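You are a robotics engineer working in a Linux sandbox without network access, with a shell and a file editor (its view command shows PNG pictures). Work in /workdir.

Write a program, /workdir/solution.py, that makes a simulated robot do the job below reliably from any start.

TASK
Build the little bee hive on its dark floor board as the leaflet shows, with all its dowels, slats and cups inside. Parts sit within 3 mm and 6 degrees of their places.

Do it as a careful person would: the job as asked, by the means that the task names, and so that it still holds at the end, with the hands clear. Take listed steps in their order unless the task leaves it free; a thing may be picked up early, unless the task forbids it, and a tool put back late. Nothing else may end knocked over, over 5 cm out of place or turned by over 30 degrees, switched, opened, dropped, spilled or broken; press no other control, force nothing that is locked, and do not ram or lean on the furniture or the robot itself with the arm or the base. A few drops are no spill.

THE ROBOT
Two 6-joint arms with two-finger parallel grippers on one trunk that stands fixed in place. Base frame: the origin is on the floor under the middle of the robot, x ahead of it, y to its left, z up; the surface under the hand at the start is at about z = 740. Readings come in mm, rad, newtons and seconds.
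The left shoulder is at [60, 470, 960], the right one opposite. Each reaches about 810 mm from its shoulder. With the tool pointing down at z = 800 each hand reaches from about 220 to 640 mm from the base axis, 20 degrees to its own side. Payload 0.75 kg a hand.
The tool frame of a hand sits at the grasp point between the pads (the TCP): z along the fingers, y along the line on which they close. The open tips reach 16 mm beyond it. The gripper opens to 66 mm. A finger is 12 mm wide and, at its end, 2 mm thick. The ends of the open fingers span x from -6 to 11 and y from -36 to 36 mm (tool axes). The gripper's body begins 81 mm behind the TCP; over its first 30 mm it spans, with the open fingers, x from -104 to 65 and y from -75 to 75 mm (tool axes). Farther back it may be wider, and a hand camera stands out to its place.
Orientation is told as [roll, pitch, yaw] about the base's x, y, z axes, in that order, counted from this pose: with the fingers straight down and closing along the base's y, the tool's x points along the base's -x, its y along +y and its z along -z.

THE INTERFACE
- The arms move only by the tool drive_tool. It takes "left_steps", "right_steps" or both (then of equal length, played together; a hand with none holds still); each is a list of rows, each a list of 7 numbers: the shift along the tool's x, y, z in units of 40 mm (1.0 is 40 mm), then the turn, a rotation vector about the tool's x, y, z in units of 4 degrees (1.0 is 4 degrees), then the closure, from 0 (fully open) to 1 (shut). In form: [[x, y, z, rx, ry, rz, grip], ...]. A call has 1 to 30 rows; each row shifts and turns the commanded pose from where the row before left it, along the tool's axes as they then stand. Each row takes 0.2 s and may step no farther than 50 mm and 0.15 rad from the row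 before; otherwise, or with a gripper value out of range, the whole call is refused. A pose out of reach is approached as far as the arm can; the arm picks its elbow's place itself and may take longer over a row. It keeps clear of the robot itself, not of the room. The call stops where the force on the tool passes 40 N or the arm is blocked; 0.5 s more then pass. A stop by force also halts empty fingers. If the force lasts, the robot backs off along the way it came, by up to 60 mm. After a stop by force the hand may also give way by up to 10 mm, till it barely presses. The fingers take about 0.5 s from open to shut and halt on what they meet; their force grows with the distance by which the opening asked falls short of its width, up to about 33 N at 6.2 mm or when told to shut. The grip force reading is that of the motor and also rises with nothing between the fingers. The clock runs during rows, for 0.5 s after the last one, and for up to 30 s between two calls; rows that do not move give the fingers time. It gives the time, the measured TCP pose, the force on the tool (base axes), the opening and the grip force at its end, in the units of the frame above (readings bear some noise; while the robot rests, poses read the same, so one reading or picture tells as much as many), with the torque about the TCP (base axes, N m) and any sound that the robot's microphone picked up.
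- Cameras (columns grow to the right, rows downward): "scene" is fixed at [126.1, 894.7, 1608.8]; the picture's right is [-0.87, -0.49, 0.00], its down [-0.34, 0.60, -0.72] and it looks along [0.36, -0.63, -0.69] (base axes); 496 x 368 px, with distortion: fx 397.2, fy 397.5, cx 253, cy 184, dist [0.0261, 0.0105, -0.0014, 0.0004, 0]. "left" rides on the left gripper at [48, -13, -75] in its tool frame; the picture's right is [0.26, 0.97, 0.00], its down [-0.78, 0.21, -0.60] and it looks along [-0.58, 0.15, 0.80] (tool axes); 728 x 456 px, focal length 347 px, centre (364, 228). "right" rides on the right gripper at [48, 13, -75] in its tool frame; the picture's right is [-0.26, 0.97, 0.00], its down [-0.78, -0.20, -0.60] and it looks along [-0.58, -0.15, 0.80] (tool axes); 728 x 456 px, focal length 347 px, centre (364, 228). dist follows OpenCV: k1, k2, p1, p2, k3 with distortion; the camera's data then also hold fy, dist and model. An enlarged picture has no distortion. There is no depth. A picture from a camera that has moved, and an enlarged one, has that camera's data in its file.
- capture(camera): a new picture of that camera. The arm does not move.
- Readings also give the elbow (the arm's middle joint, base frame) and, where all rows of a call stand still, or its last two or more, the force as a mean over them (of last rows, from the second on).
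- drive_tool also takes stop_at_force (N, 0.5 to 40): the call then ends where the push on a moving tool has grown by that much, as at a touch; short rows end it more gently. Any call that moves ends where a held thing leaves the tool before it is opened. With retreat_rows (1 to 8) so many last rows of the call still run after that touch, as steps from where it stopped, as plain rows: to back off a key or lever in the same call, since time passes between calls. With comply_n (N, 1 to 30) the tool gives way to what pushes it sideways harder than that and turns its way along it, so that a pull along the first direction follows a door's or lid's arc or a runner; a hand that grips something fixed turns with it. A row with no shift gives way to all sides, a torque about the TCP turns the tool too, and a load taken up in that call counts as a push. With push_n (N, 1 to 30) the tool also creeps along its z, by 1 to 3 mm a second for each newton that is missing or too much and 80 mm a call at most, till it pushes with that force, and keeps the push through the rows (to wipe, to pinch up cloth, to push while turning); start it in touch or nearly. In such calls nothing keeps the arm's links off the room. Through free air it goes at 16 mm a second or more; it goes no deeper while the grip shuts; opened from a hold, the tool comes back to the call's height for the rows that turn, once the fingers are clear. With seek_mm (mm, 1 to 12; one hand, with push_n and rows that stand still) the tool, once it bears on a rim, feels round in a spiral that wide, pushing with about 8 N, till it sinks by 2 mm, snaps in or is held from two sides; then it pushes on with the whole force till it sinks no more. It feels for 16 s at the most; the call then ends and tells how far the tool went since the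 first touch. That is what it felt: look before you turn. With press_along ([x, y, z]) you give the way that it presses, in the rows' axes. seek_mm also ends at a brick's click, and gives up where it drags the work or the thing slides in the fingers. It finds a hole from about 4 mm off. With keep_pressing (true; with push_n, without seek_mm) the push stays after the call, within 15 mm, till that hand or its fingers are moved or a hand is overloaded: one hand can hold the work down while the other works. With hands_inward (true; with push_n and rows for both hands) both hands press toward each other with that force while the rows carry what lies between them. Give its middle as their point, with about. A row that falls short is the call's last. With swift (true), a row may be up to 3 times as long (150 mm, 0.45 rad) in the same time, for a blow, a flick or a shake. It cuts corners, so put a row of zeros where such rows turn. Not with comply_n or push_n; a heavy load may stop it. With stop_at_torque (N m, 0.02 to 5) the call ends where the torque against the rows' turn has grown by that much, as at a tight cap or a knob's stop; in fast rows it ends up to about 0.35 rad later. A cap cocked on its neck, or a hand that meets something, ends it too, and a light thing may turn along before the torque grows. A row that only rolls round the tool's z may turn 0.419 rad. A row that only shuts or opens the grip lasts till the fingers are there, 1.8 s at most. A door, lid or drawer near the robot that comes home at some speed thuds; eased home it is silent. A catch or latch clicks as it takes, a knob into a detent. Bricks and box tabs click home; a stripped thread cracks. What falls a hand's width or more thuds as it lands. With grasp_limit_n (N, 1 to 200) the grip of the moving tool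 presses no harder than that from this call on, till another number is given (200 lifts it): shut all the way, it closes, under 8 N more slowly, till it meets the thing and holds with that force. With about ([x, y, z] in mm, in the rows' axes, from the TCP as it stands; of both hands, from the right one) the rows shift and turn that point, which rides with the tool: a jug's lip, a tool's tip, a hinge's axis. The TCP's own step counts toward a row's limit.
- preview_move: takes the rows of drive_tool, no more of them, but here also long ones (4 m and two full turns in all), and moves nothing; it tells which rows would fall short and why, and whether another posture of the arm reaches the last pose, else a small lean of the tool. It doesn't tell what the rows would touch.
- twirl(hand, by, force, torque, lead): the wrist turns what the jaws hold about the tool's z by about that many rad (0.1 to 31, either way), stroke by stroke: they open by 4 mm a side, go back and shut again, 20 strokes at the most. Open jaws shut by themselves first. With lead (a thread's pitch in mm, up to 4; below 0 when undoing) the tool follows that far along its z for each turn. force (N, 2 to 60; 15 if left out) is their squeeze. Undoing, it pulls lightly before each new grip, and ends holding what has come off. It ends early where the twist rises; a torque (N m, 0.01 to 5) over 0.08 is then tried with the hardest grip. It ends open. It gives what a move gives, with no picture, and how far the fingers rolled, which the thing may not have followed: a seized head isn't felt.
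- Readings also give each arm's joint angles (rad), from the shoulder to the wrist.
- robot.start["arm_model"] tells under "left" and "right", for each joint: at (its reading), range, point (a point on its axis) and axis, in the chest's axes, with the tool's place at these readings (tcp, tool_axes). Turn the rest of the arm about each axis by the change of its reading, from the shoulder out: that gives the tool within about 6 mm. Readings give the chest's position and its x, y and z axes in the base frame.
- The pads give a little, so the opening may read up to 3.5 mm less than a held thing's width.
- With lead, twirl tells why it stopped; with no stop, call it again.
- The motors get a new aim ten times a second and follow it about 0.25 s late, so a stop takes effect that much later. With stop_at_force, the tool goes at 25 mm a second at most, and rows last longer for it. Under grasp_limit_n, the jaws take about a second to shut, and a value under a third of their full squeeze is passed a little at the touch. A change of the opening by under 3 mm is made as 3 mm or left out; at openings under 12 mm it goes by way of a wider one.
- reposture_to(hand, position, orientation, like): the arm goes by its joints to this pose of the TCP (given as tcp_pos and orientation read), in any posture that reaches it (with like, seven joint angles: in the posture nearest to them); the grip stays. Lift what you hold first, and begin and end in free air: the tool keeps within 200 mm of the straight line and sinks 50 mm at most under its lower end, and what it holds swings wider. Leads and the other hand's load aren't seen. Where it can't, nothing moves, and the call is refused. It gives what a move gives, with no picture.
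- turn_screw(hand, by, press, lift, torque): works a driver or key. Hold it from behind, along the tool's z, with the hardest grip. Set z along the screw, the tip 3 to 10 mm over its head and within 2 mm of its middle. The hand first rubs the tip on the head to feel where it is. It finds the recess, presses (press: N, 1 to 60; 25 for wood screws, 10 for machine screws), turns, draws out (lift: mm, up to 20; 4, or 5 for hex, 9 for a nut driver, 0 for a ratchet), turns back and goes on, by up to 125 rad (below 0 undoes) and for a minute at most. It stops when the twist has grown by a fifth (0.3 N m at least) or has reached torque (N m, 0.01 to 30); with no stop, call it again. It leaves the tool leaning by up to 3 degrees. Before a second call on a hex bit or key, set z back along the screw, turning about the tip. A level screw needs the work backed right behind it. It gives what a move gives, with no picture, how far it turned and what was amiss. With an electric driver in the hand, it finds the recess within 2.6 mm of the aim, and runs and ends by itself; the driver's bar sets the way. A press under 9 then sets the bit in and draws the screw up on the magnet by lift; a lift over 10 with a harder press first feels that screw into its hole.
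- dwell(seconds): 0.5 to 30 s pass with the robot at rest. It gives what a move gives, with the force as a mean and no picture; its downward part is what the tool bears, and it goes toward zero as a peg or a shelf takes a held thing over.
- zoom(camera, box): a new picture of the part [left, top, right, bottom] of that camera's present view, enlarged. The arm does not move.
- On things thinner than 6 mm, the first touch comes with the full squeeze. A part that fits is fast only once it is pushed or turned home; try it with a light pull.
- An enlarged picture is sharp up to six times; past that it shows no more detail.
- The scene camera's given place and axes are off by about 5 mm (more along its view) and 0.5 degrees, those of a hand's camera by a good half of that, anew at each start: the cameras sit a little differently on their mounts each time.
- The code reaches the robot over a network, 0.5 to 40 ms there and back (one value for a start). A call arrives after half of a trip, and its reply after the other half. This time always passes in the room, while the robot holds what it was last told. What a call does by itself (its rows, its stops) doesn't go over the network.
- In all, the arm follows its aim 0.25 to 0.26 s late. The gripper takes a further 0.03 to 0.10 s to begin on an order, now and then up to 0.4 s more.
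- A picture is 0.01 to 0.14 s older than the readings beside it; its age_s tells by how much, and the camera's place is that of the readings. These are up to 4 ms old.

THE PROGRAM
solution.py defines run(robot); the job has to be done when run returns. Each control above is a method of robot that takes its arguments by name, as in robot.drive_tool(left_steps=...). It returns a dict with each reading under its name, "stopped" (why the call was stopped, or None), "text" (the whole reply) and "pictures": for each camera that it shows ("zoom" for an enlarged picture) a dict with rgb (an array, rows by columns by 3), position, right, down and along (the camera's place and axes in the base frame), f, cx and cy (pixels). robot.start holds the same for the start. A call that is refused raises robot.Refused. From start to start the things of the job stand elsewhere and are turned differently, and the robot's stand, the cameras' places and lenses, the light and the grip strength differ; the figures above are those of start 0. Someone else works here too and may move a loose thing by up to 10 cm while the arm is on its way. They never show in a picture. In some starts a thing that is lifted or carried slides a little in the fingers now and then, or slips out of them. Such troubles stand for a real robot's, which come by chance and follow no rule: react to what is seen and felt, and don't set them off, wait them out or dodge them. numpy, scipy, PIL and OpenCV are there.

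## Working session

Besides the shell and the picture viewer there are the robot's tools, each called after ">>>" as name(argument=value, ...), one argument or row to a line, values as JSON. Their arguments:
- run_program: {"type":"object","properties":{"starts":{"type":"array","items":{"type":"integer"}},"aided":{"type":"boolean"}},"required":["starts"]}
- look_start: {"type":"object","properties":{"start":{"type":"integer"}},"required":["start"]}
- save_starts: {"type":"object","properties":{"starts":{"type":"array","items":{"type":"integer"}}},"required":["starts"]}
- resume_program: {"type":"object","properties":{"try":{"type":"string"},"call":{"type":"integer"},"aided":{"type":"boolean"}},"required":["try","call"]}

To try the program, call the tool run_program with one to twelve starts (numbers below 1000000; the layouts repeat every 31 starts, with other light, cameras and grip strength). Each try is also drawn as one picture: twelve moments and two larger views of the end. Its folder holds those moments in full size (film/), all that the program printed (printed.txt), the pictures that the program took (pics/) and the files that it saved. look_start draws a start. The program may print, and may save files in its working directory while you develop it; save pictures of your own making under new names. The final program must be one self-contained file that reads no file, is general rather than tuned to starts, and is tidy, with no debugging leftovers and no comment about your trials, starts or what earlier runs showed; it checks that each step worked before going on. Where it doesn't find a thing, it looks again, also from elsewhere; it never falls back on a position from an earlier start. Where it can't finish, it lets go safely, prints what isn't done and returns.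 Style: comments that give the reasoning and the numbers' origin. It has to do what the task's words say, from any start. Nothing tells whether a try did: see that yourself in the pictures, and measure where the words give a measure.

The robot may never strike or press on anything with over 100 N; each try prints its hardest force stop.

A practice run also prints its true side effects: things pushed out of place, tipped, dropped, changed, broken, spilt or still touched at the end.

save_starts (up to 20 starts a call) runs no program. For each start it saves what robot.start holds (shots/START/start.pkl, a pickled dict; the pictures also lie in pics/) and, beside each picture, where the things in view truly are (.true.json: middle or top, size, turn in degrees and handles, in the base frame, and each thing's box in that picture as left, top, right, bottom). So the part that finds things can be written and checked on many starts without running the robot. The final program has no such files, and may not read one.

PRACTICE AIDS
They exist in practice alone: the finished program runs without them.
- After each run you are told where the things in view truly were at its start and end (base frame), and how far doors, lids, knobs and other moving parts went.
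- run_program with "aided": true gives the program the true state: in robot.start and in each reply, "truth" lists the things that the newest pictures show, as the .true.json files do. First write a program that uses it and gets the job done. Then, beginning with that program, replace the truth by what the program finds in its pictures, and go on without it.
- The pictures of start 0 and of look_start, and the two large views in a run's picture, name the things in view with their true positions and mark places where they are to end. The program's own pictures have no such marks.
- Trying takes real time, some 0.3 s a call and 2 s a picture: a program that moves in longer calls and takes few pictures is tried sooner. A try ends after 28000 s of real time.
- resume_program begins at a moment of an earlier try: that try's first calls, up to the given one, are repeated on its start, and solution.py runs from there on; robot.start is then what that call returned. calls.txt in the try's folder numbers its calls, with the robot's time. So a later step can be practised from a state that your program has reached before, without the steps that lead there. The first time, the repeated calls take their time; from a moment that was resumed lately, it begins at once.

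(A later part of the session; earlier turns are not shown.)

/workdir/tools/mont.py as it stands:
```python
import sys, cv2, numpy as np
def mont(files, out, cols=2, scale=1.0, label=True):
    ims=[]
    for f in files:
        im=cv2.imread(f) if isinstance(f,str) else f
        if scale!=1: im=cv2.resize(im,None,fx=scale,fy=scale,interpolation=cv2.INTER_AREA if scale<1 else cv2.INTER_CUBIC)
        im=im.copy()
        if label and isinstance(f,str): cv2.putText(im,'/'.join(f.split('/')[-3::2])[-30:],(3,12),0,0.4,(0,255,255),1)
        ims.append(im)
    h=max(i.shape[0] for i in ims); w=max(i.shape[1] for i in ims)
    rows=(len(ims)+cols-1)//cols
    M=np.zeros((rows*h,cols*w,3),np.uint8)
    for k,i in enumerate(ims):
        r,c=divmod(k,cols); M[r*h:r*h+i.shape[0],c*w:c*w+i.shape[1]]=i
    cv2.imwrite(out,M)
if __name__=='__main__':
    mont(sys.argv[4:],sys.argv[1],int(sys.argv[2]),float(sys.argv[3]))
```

View /workdir/view/a.png

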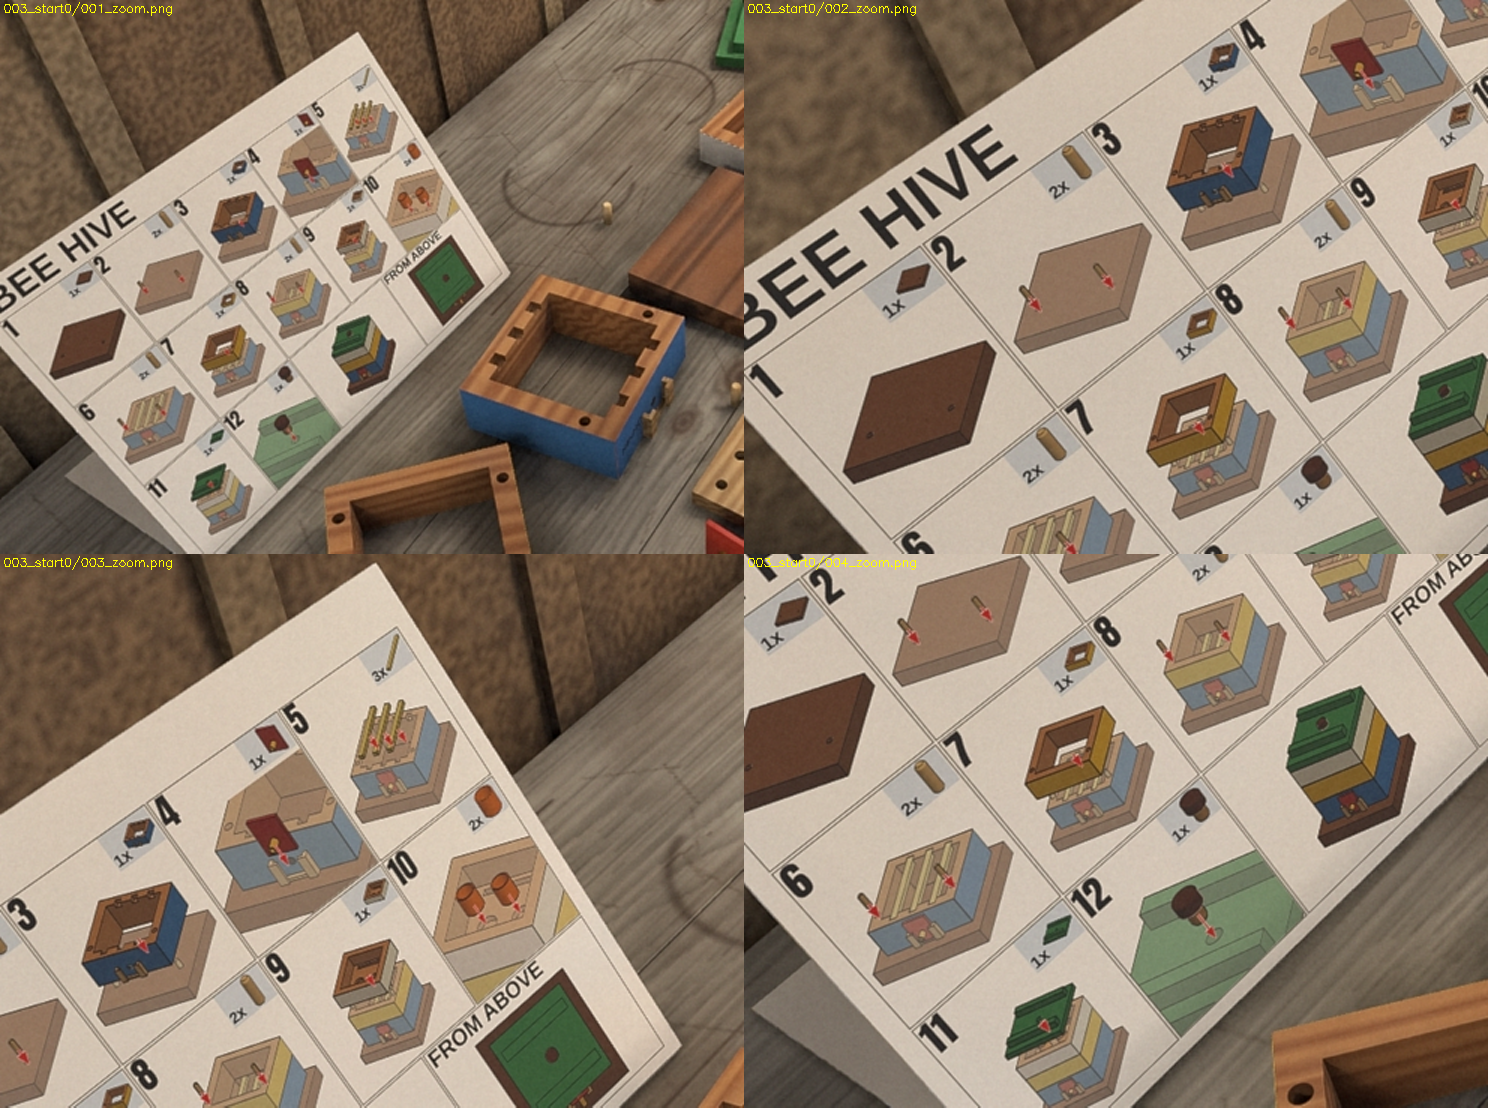

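View /workdir/view/b.png

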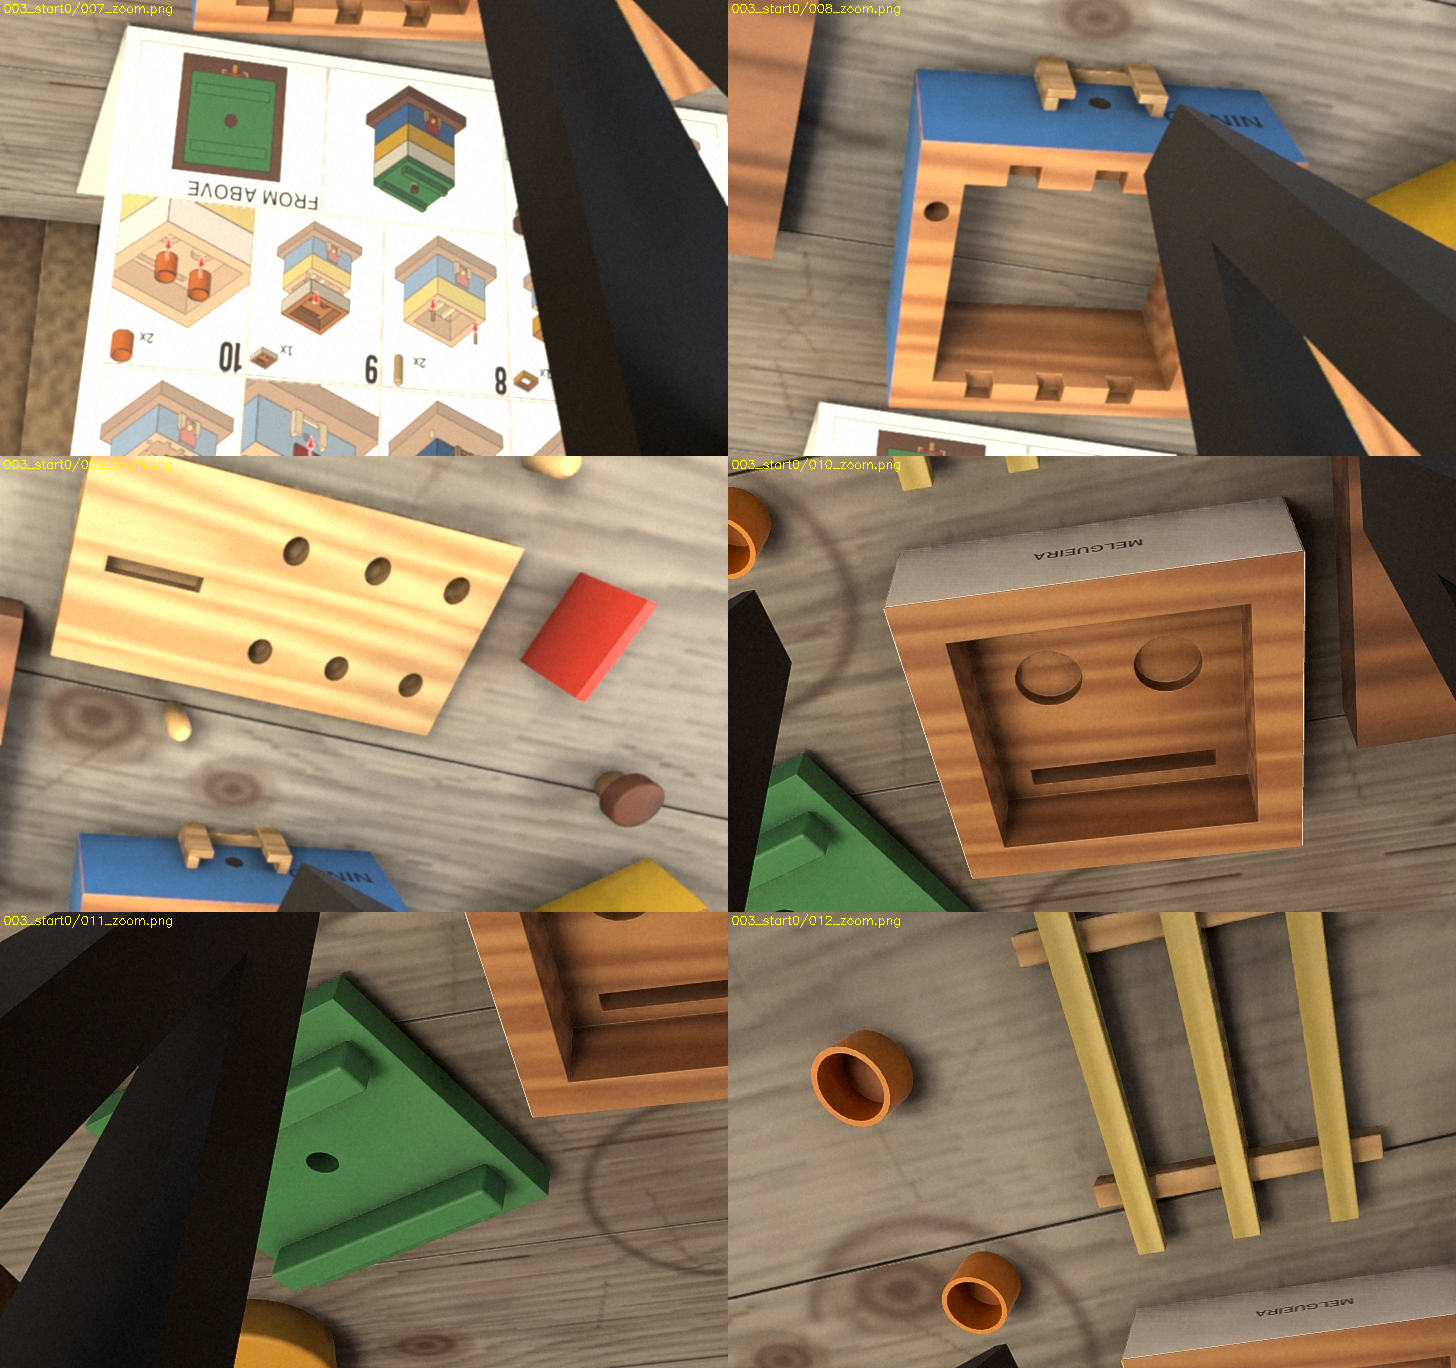

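```bash
cd /workdir; python3 - <<'EOF'
import json,pickle,numpy as np
for s in range(20):
    T={}
    for c in ['scene','left','right']:
        for t in json.load(open(f'shots/{s}/pics/000_{c}.true.json'))['things']:
            T[(t['name'],tuple(t['centre']))]=t
    d=pickle.load(open(f'shots/{s}/start.pkl','rb'))
    print(s,'cam',d['pictures']['scene']['position'],d['pictures']['scene']['f'],d['pictures']['left']['f'],d['pictures']['right']['f'],'chest',d['chest position'],'L',d['left_tcp_pos'],'R',d['right_tcp_pos'])
    names={}
    for (n,c),t in T.items(): names.setdefault(n,[]).append('(%d,%d,%d|%d%s)'%(*c,t['yaw'],'' if t['tilt']==0 else ' T%s'%t['tilt']))
    print('   ','; '.join(n.split()[0 if n.endswith('box') else -1]+' '+''.join(v) for n,v in names.items()))
    if s<3: print({t['name']:t['size'] for t in T.values()})
EOF
python3 tools/mont.py view/a.png 4 1 shots/{0,1,2,3,4,5,6,7,8,9,10,11}/pics/000_scene.png
```

```text
0 cam [ 126.1  894.7 1608.8] 397.2 346.6 346.6 chest [0.2, -0.0, 960.0] L [354.1, 222.7, 1037.2] R [345.5, -65.4, 1017.2]
    nest (560,358,770|-83); brood (562,583,765|46); honey (553,-85,762|-94); lid (664,-291,759|109); dowel (295,409,755|66)(354,120,755|-124)(282,331,755|144)(328,192,755|146)(673,140,755|144)(423,298,755|-6); plate (350,462,765|173); slat (368,-52,756|-93)(366,-93,756|-93)(364,-134,756|-93); cup (438,-220,753|-124)(343,-224,753|143)
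{'nest box': [160.0, 170.0, 60.0], 'brood box': [160.0, 160.0, 50.0], 'honey box': [160.0, 160.0, 45.0], 'hive lid': [160.0, 160.0, 39.0], 'hive dowel': [10.0, 10.0, 30.0], 'entrance plate': [40.0, 20.0, 50.0], 'bamboo slat': [12.0, 140.0, 8.0], 'feeder cup': [28.0, 28.0, 26.0]}
1 cam [ 302.3  894.2 1615.7] 325.9 346.6 346.6 chest [-0.0, 0.1, 959.9] L [366.3, 201.1, 980.4] R [321.1, -146.8, 1017.7]
    nest (526,340,770|-5); brood (468,590,765|87); honey (600,-99,762|-87); lid (648,-305,759|-77); dowel (361,204,755|-99)(532,473,755|-110)(294,185,755|-33)(345,501,755|-19)(345,441,755|40)(290,97,755|30); plate (281,359,765|62); slat (386,-58,756|-97)(381,-99,756|-97)(376,-140,756|-97); cup (439,-286,753|139)(272,-158,753|-18)
{'nest box': [160.0, 170.0, 60.0], 'brood box': [160.0, 160.0, 50.0], 'honey box': [160.0, 160.0, 45.0], 'hive lid': [160.0, 160.0, 39.0], 'hive dowel': [10.0, 10.0, 30.0], 'entrance plate': [40.0, 20.0, 50.0], 'bamboo slat': [12.0, 140.0, 8.0], 'feeder cup': [28.0, 28.0, 26.0]}
2 cam [ 273.7 1012.5 1547.6] 351.4 346.6 346.6 chest [0.0, -0.1, 959.9] L [369.1, 276.1, 1085.8] R [285.8, -35.9, 1042.8]
    nest (562,387,770|-5); brood (520,643,765|94); honey (582,-92,762|-102); lid (625,-333,759|-80); dowel (367,570,755|-20)(300,358,755|68)(311,469,755|119)(365,38,755|133)(310,135,755|134)(379,495,755|150); plate (286,255,765|-141); slat (347,-70,756|-71)(361,-109,756|-71)(375,-148,756|-71); cup (335,-260,753|-74)(395,-256,753|86)
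{'nest box': [160.0, 170.0, 60.0], 'brood box': [160.0, 160.0, 50.0], 'honey box': [160.0, 160.0, 45.0], 'hive lid': [160.0, 160.0, 39.0], 'hive dowel': [10.0, 10.0, 30.0], 'entrance plate': [40.0, 20.0, 50.0], 'bamboo slat': [12.0, 140.0, 8.0], 'feeder cup': [28.0, 28.0, 26.0]}
3 cam [ 227.9  800.6 1680.8] 380.2 346.6 346.6 chest [-0.2, -0.1, 960.0] L [338.7, 100.7, 1015.0] R [349.4, -228.8, 1075.4]
    nest (611,231,770|-5); brood (569,453,765|158); honey (582,-189,762|-94); lid (626,-421,759|-67); dowel (327,342,755|-167)(357,340,755|132)(413,98,755|21)(425,424,755|41)(336,261,755|129)(311,-75,755|179); plate (410,353,765|0); slat (408,-149,756|-105)(397,-188,756|-105)(386,-228,756|-105); cup (461,-415,753|97)(465,-319,753|55)
4 cam [ 298.9  832.8 1553.1] 348.0 346.6 346.6 chest [0.2, -0.2, 960.1] L [338.4, 101.1, 997.1] R [324.0, -140.3, 1036.0]
    nest (618,181,770|-85); brood (561,429,765|142); honey (741,-234,762|6); lid (642,-491,759|154); dowel (356,24,755|127)(330,270,755|-101)(361,340,755|-43)(303,-25,755|118)(504,263,755|34)(319,441,755|2); plate (370,-113,765|55); slat (419,-202,756|-58)(441,-237,756|-58)(463,-273,756|-58); cup (485,-353,753|126)(306,-273,753|-107)
5 cam [ 255.7  947.7 1497.6] 364.1 346.6 346.6 chest [-0.2, 0.1, 959.9] L [261.5, 125.9, 1068.7] R [308.3, -174.1, 1080.2]
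    nest (544,314,770|-84); brood (482,540,765|97); honey (582,-154,762|-63); lid (575,-394,759|41); dowel (296,250,755|-111)(357,153,755|-26)(322,92,755|-106)(466,200,755|-75)(288,188,755|-121)(302,136,755|-135); plate (324,415,765|-90); slat (357,-94,756|-65)(374,-131,756|-65)(392,-169,756|-65); cup (423,-294,753|-117)(348,-259,753|-90)
6 cam [  36.2 1096.4 1555.7] 415.1 346.6 346.6 chest [-0.1, 0.1, 960.1] L [414.6, 302.3, 1033.2] R [350.4, -20.7, 993.0]
    nest (574,438,770|100); brood (566,711,765|-49); honey (558,7,762|-95); lid (563,-224,759|-59); dowel (438,454,755|-31)(325,301,755|-85)(394,586,755|121)(271,384,755|116)(353,225,755|-129)(281,159,755|144); plate (552,566,765|160); slat (365,39,756|-114)(348,1,756|-114)(331,-37,756|-114); cup (344,147,753|-50)(398,-243,753|-93)
7 cam [-163.7  674.6 1528.7] 393.1 346.6 346.6 chest [-0.1, 0.1, 960.1] L [400.9, 213.3, 988.0] R [335.4, -108.5, 1008.3]
    nest (635,286,770|168); brood (519,529,765|-149); honey (593,-166,762|-6); lid (567,-438,759|68); dowel (351,323,755|85)(345,385,755|-141)(322,526,755|-135)(408,152,755|142)(391,53,755|-105)(503,244,755|158); plate (338,68,765|53); slat (405,-79,756|-90)(405,-120,756|-90)(405,-162,756|-90); cup (420,-324,753|59)(421,-261,753|94)
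8 cam [-156.8  908.6 2081.5] 473.9 346.6 346.6 chest [-0.0, 0.1, 960.1] L [344.1, 307.7, 998.6] R [348.9, -41.4, 992.2]
    nest (570,463,770|132); brood (527,742,765|-100); honey (577,-2,762|69); lid (637,-242,759|-37); dowel (283,613,755|-109)(619,610,755|80)(303,418,755|-173)(354,193,755|178)(326,311,755|-166)(302,564,755|9); plate (341,245,765|97); slat (362,42,756|-87)(364,1,756|-87)(366,-41,756|-87); cup (287,-102,753|-150)(444,-182,753|43)
9 cam [ 153.6 1304.3 1722.5] 497.7 346.6 346.6 chest [0.1, 0.1, 960.1] L [358.9, 213.9, 1021.2] R [329.3, -127.6, 1026.4]
    nest (601,338,770|-83); brood (531,589,765|35); honey (596,-128,762|-88); lid (584,-365,759|30); dowel (453,438,755|34)(301,267,755|83)(276,384,755|-75)(301,233,755|-140)(641,104,755|-52); plate (283,106,765|127); slat (326,-34,756|-90)(326,-75,756|-90)(327,-117,756|-90); cup (310,-176,753|71)(345,-274,753|-81); bung (354,135,754|-130)
10 cam [ 192.3  995.8 1452.8] 417.2 346.6 346.6 chest [-0.1, -0.0, 960.0] L [359.9, 211.9, 983.1] R [338.5, -96.3, 1017.6]
    nest (686,355,770|87); brood (603,601,765|-170); honey (701,-116,762|3); lid (627,-368,759|-124); dowel (393,477,755|79)(447,525,755|70)(547,255,755|14)(383,391,755|72)(556,315,755|163)(422,112,755|-137); plate (532,437,765|-117); slat (504,-41,756|-74)(515,-80,756|-74)(527,-120,756|-74); cup (478,-239,753|98)(404,-191,753|-161)
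11 cam [-301.2 1461.8 1798.4] 497.7 346.6 346.6 chest [0.2, 0.1, 959.9] L [325.7, 139.6, 1057.4] R [369.0, -194.5, 984.3]
    nest (579,261,770|-173); brood (555,483,765|169); honey (578,-190,762|99); lid (618,-478,759|124); dowel (396,396,755|-25)(391,342,755|172)(274,406,755|80)(428,372,755|-14)(437,212,755|-141)(324,75,755|-142); plate (393,444,765|1); slat (367,-148,756|-84)(372,-189,756|-84)(376,-230,756|-84); cup (300,23,753|-96)(481,-316,753|-120)
12 cam [ 259.4  883.3 1743.9] 363.7 346.6 346.6 chest [-0.1, -0.1, 960.1] L [349.5, 229.6, 1047.3] R [335.3, -108.2, 1001.0]
    nest (540,350,770|-69); brood (573,601,765|-31); honey (560,-92,762|-91); lid (528,-316,759|-131); dowel (345,164,755|116)(384,540,755|77)(318,114,755|-87)(273,416,755|162)(341,448,755|26)(268,310,755|166); plate (394,497,765|164); slat (352,-47,756|-67)(368,-85,756|-67)(384,-123,756|-67); cup (288,-261,753|-77)(342,-223,753|14)
13 cam [-194.   666.5 1570.1] 398.6 346.6 346.6 chest [-0.1, 0.0, 960.0] L [348.2, 230.5, 1018.5] R [346.7, -58.2, 997.1]
    nest (598,237,770|-87); brood (498,522,765|111); honey (561,-207,762|77); lid (509,-465,759|-135); dowel (342,90,755|15)(300,66,755|-102)(357,440,755|-9)(338,395,755|-101)(358,-66,755|39)(431,372,755|85); plate (286,233,765|-35); slat (350,-130,756|-94)(347,-172,756|-94)(344,-213,756|-94); cup (283,-370,753|88)(345,38,753|-128)
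14 cam [ 280.6  895.  1637.2] 332.3 346.6 346.6 chest [-0.1, 0.1, 959.9] L [388.4, 151.4, 956.8] R [334.9, -112.0, 1046.1]
    nest (612,330,770|-91); brood (515,593,765|-66); honey (676,-154,762|-75); lid (552,-460,759|-80); dowel (328,76,755|-25)(569,226,755|-4)(432,431,755|-55)(507,215,755|64)(315,447,755|170)(417,29,755|142); plate (332,320,765|47); slat (490,-134,756|-104)(480,-174,756|-104)(470,-214,756|-104); cup (330,-322,753|135)(355,-267,753|0)
15 cam [ -64.  -937.7 1921.8] 488.3 346.6 346.6 chest [-0.1, 0.2, 959.9] L [286.4, 40.3, 1043.7] R [393.7, -291.5, 1003.6]
    nest (572,182,770|8); brood (607,425,765|171); honey (607,-310,762|-9); lid (587,-525,759|93); dowel (353,278,755|68)(342,161,755|-24)(325,46,755|-57)(364,-75,755|-106)(320,365,755|156)(354,367,755|-145); plate (383,36,765|171); slat (407,-233,756|-85)(411,-274,756|-85)(415,-315,756|-85); cup (446,-463,753|53)(378,-485,753|-99)
16 cam [  78.9 1241.1 2287.4] 497.7 346.6 346.6 chest [-0.1, 0.0, 960.0] L [389.0, 150.5, 956.0] R [268.2, -108.5, 1075.2]
    nest (565,316,770|-1); brood (579,543,765|93); honey (663,-145,762|-8); lid (609,-380,759|126); dowel (327,343,755|-17)(385,133,755|-13)(342,256,755|-38)(489,-57,755|126)(309,282,755|62); plate (331,200,765|-147); slat (379,-105,756|-89)(380,-147,756|-89)(380,-188,756|-89); cup (505,-141,753|-170)(457,-290,753|-163); bung (451,422,754|151)
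17 cam [ 250.9  913.4 1738.4] 338.4 346.6 346.6 chest [-0.2, 0.0, 959.9] L [354.1, 279.2, 1050.7] R [277.0, -82.2, 1069.8]
    nest (566,412,770|179); brood (537,670,765|-158); honey (547,-36,762|-92); lid (579,-280,759|9); dowel (270,387,755|166)(331,489,755|-86)(508,293,755|-156)(656,545,755|-89)(358,571,755|-118)(287,177,755|-119); plate (302,314,765|117); slat (360,8,756|-80)(367,-33,756|-80)(374,-74,756|-80); cup (343,153,753|175)(284,-158,753|158)
18 cam [  30.3 -489.4 1655.3] 406.5 346.6 346.6 chest [-0.1, 0.1, 960.1] L [446.4, 341.7, 1018.0] R [351.0, -2.5, 977.6]
    nest (597,401,770|-88); brood (562,663,765|107); honey (591,-47,762|164); lid (705,-314,759|58); dowel (383,506,755|-3)(415,506,755|7)(331,428,755|-103)(503,511,755|7)(330,135,755|71)(470,530,755|55); plate (334,239,765|71); slat (405,21,756|-90)(405,-20,756|-90)(405,-62,756|-90); cup (367,-220,753|-144)(372,-118,753|106)
19 cam [ 291.1  903.1 1550.5] 364.1 346.6 346.6 chest [-0.0, -0.2, 960.1] L [306.4, 177.5, 1074.4] R [327.0, -134.4, 1057.3]
    nest (577,310,770|-91); brood (455,497,765|88); honey (611,-163,762|-94); lid (570,-426,759|26); dowel (599,512,755|-80)(338,354,755|-142)(413,393,755|6)(351,166,755|57)(358,81,755|126)(348,236,755|-51); plate (376,34,765|16); slat (433,-74,756|-94)(430,-116,756|-94)(427,-157,756|-94); cup (330,-292,753|46)(469,-247,753|115)
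```

View /workdir/view/a.png

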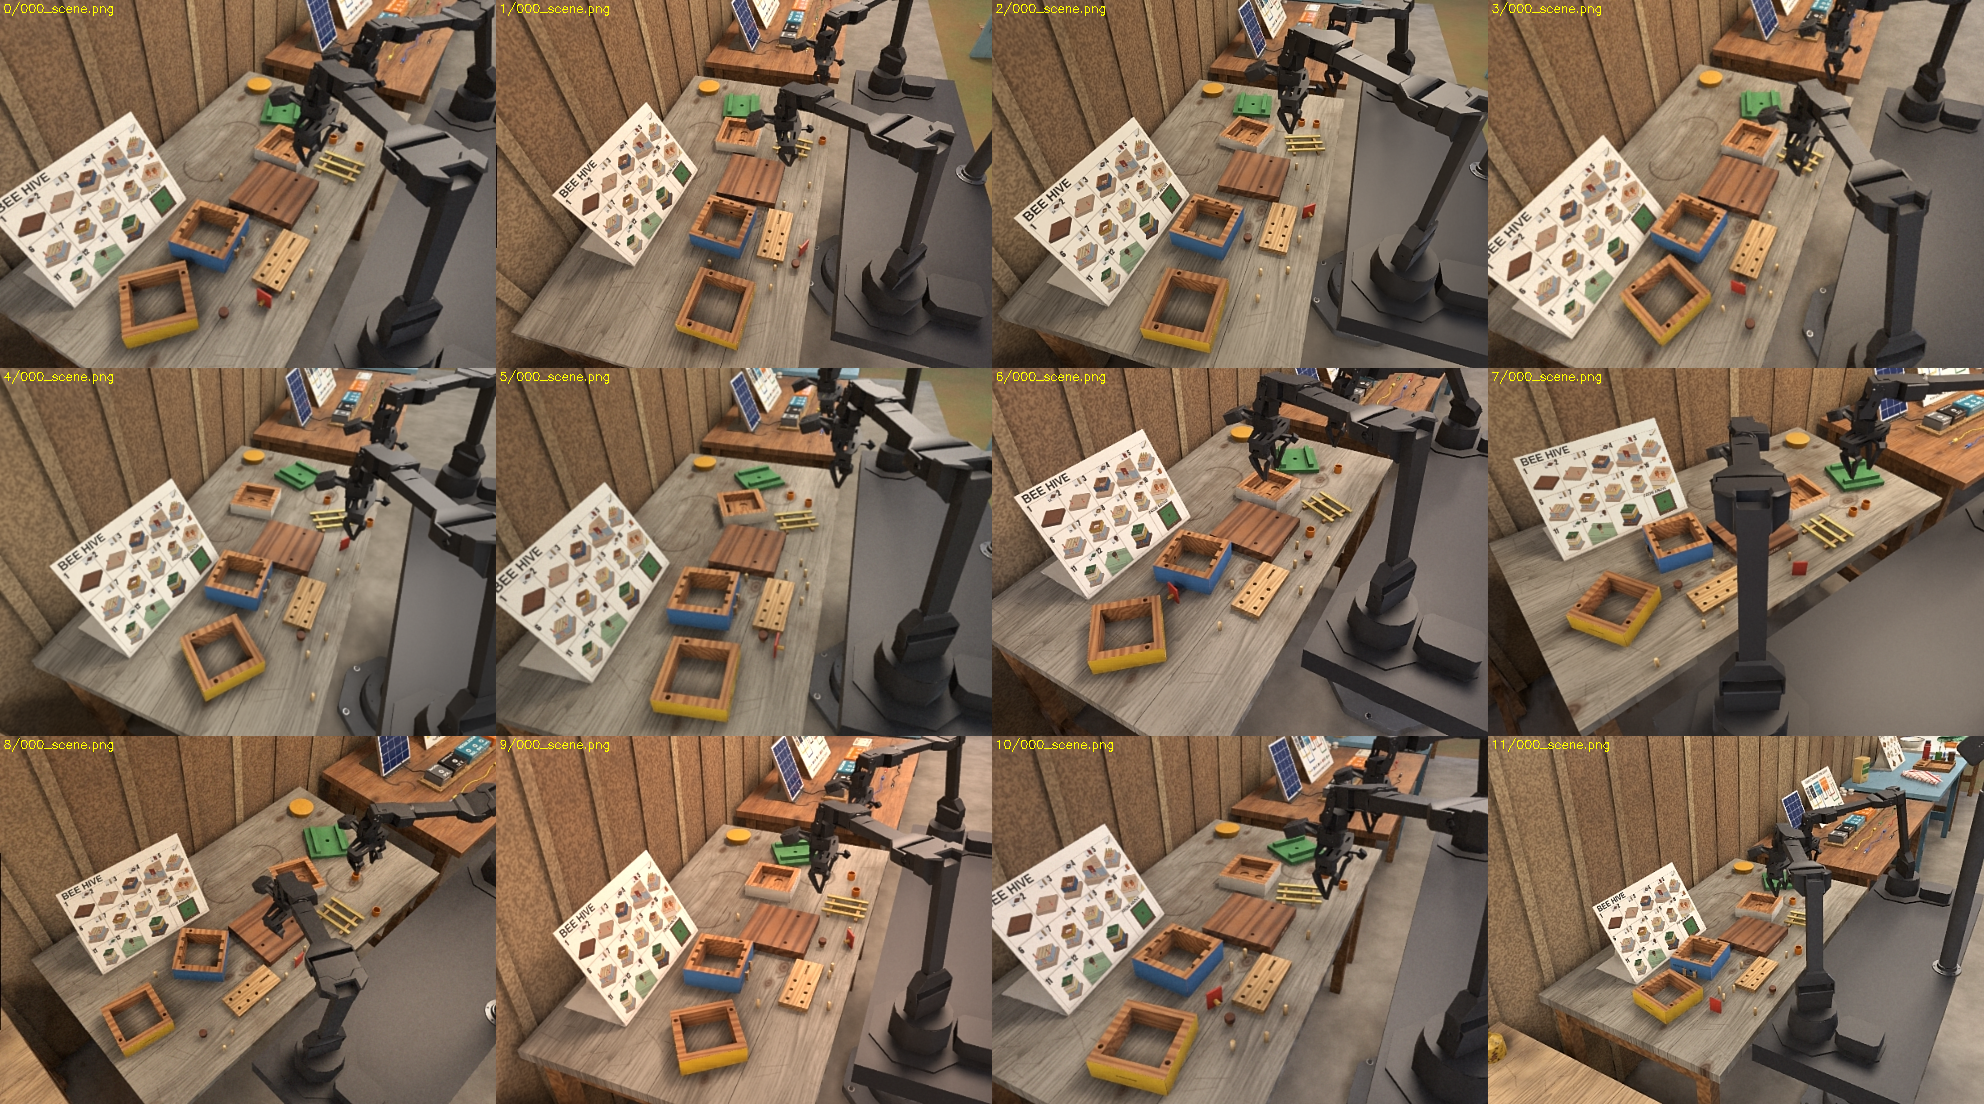

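```bash
cd /workdir; cat > tools/cam.py <<'EOF'
import numpy as np, cv2, json, pickle
def loadpic(path):
    p=json.load(open(path.replace('.png','.json')))
    p={k:(np.array(v) if isinstance(v,list) else v) for k,v in p.items()}
    p['rgb']=cv2.imread(path)[:,:,::-1].copy()
    return p
def proj(p,X):
    X=np.asarray(X,float); d=X-p['position']
    z=d@p['along']; x=d@p['right']/z; y=d@p['down']/z
    if p.get('dist') is not None:
        k1,k2,p1,p2,k3=p['dist'][:5]; r2=x*x+y*y; g=1+k1*r2+k2*r2*r2+k3*r2**3
        x,y=x*g+2*p1*x*y+p2*(r2+2*x*x), y*g+p1*(r2+2*y*y)+2*p2*x*y
    return np.stack([p['f']*x+p['cx'],p.get('fy',p['f'])*y+p['cy']],-1)
def rect(p,z,x0,x1,y0,y1,res):
    xs=np.arange(x1,x0,-res); ys=np.arange(y1,y0,-res)
    X=np.stack(np.broadcast_arrays(xs[:,None],ys[None,:],z),-1).astype(float)
    uv=proj(p,X).astype(np.float32)
    return cv2.remap(p['rgb'],uv[...,0],uv[...,1],cv2.INTER_LINEAR)
EOF
python3 - <<'EOF'
import sys; sys.path.insert(0,'tools')
from cam import *; from mont import mont
ims=[]
for s in range(20):
    p=pickle.load(open(f'shots/{s}/start.pkl','rb'))['pictures']['scene']
    im=rect(p,760,200,900,-650,850,3.0)[:,:,::-1].copy()
    f=lambda x,y:(int((850-y)/3),int((900-x)/3))
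    for sy in(470,-470):
        cv2.circle(im,f(60,sy),200,(0,255,0),1); cv2.circle(im,f(60,sy),233,(0,0,255),1)
    cv2.putText(im,str(s)+' '+str(p.get('model')),(5,20),0,0.6,(0,255,255),2)
    ims.append(im)
mont(ims,'view/a.png',4)
EOF
```

```text
(no output)
```

View /workdir/view/a.png

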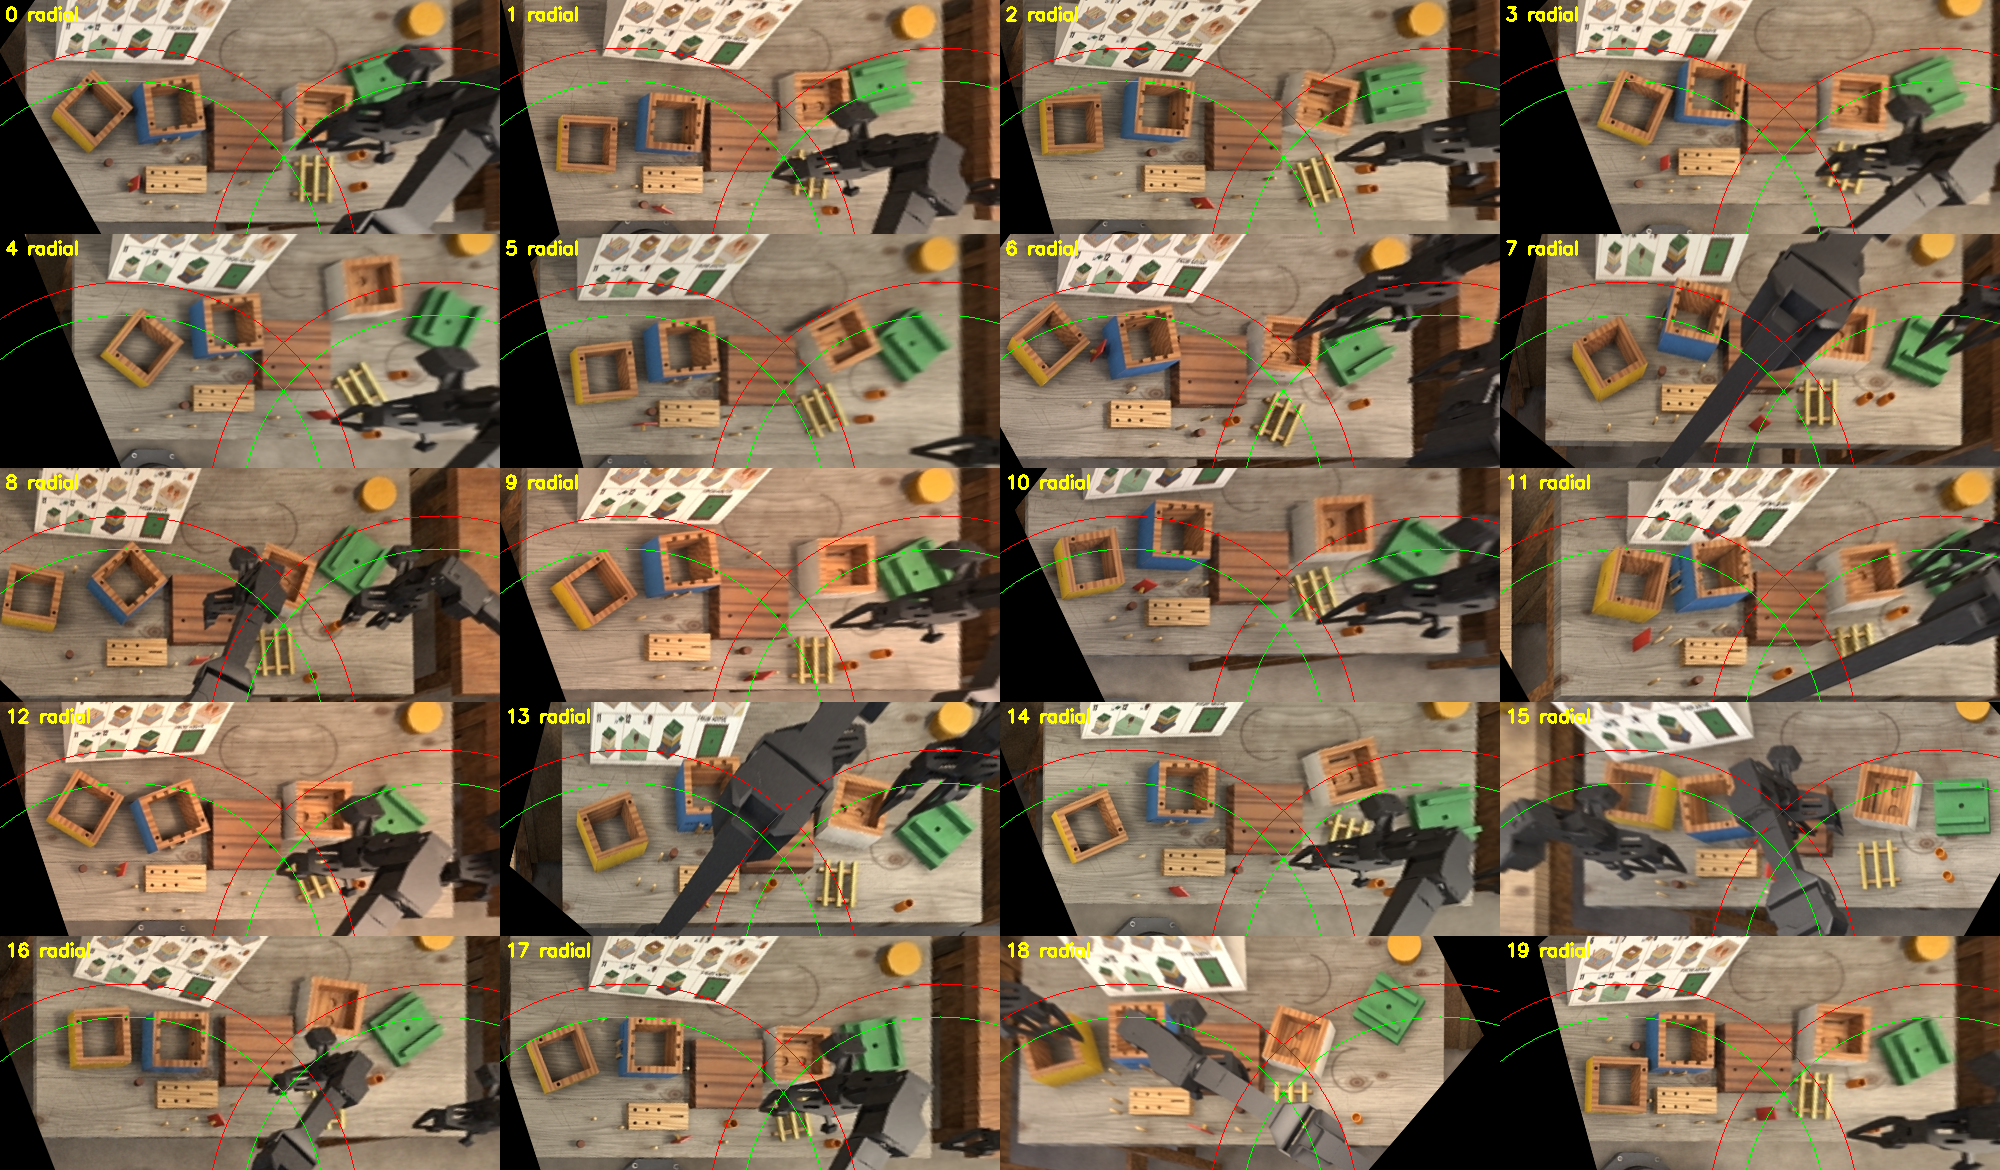

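```bash
cd /workdir; cat > solution.py <<'EOF'
import numpy as np, time, os, sys
def run(robot):
    print(os.getcwd(), os.cpu_count(), os.path.exists('/workdir/tools/cam.py'), time.strftime('%X'))
    def show(tag,r):
        print(tag, r['clock'], r['left_tcp_pos'], r['left_orientation'], r['left_wrist_force'], r['left_joint angles'], r['left_finger_gap'], r['stopped'], list(r.get('pictures',{})), round(time.time()-t0,2))
    t0=time.time()
    show('start',robot.start)
    r=robot.drive_tool(left_steps=[[0,0,0,0,0,0,0]]); print(r['text']); print(r.keys()); show('zero',r)
    for i in range(3): show('zero',robot.drive_tool(left_steps=[[0,0,0,0,0,0,0]]))
    for i in range(8): show('x-1',robot.drive_tool(left_steps=[[-1/40,0,0,0,0,0,0]]))
    for i in range(12): show('x+1',robot.drive_tool(left_steps=[[1/40,0,0,0,0,0,0]]))
    for i in range(8): show('y+1',robot.drive_tool(left_steps=[[0,1/40,0,0,0,0,0]]))
    for i in range(8): show('z-2',robot.drive_tool(left_steps=[[0,0,-2/40,0,0,0,0]]))
    show('x-100',robot.drive_tool(left_steps=[[-.5,0,0,0,0,0,0]]*5))
    show('zero',robot.drive_tool(left_steps=[[0,0,0,0,0,0,0]]*5))
    show('x+100',robot.drive_tool(left_steps=[[.5,0,0,0,0,0,0]]*5))
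    show('30 rows',robot.drive_tool(left_steps=[[0,0,0,0,0,0,0]]*30))
    r=robot.preview_move(left_steps=[[-5,0,0,0,0,0,0],[-5,0,0,0,0,0,0]]); print(r['text']); print(r.keys())
    r=robot.capture(camera='left'); print(r['text'], r.keys(), time.time()-t0)
    r=robot.zoom(camera='left',box=[300,200,400,270]); print(r['text'], r.keys(), time.time()-t0, r['pictures']['zoom']['rgb'].shape)
    r=robot.zoom(camera='scene',box=[300,200,400,270]); print(r['text'], r.keys(), time.time()-t0, r['pictures']['zoom']['rgb'].shape)
    r=robot.dwell(seconds=1); print(r['text'],time.time()-t0)
    print(time.strftime('%X'))
EOF
```

```text
(no output)
```

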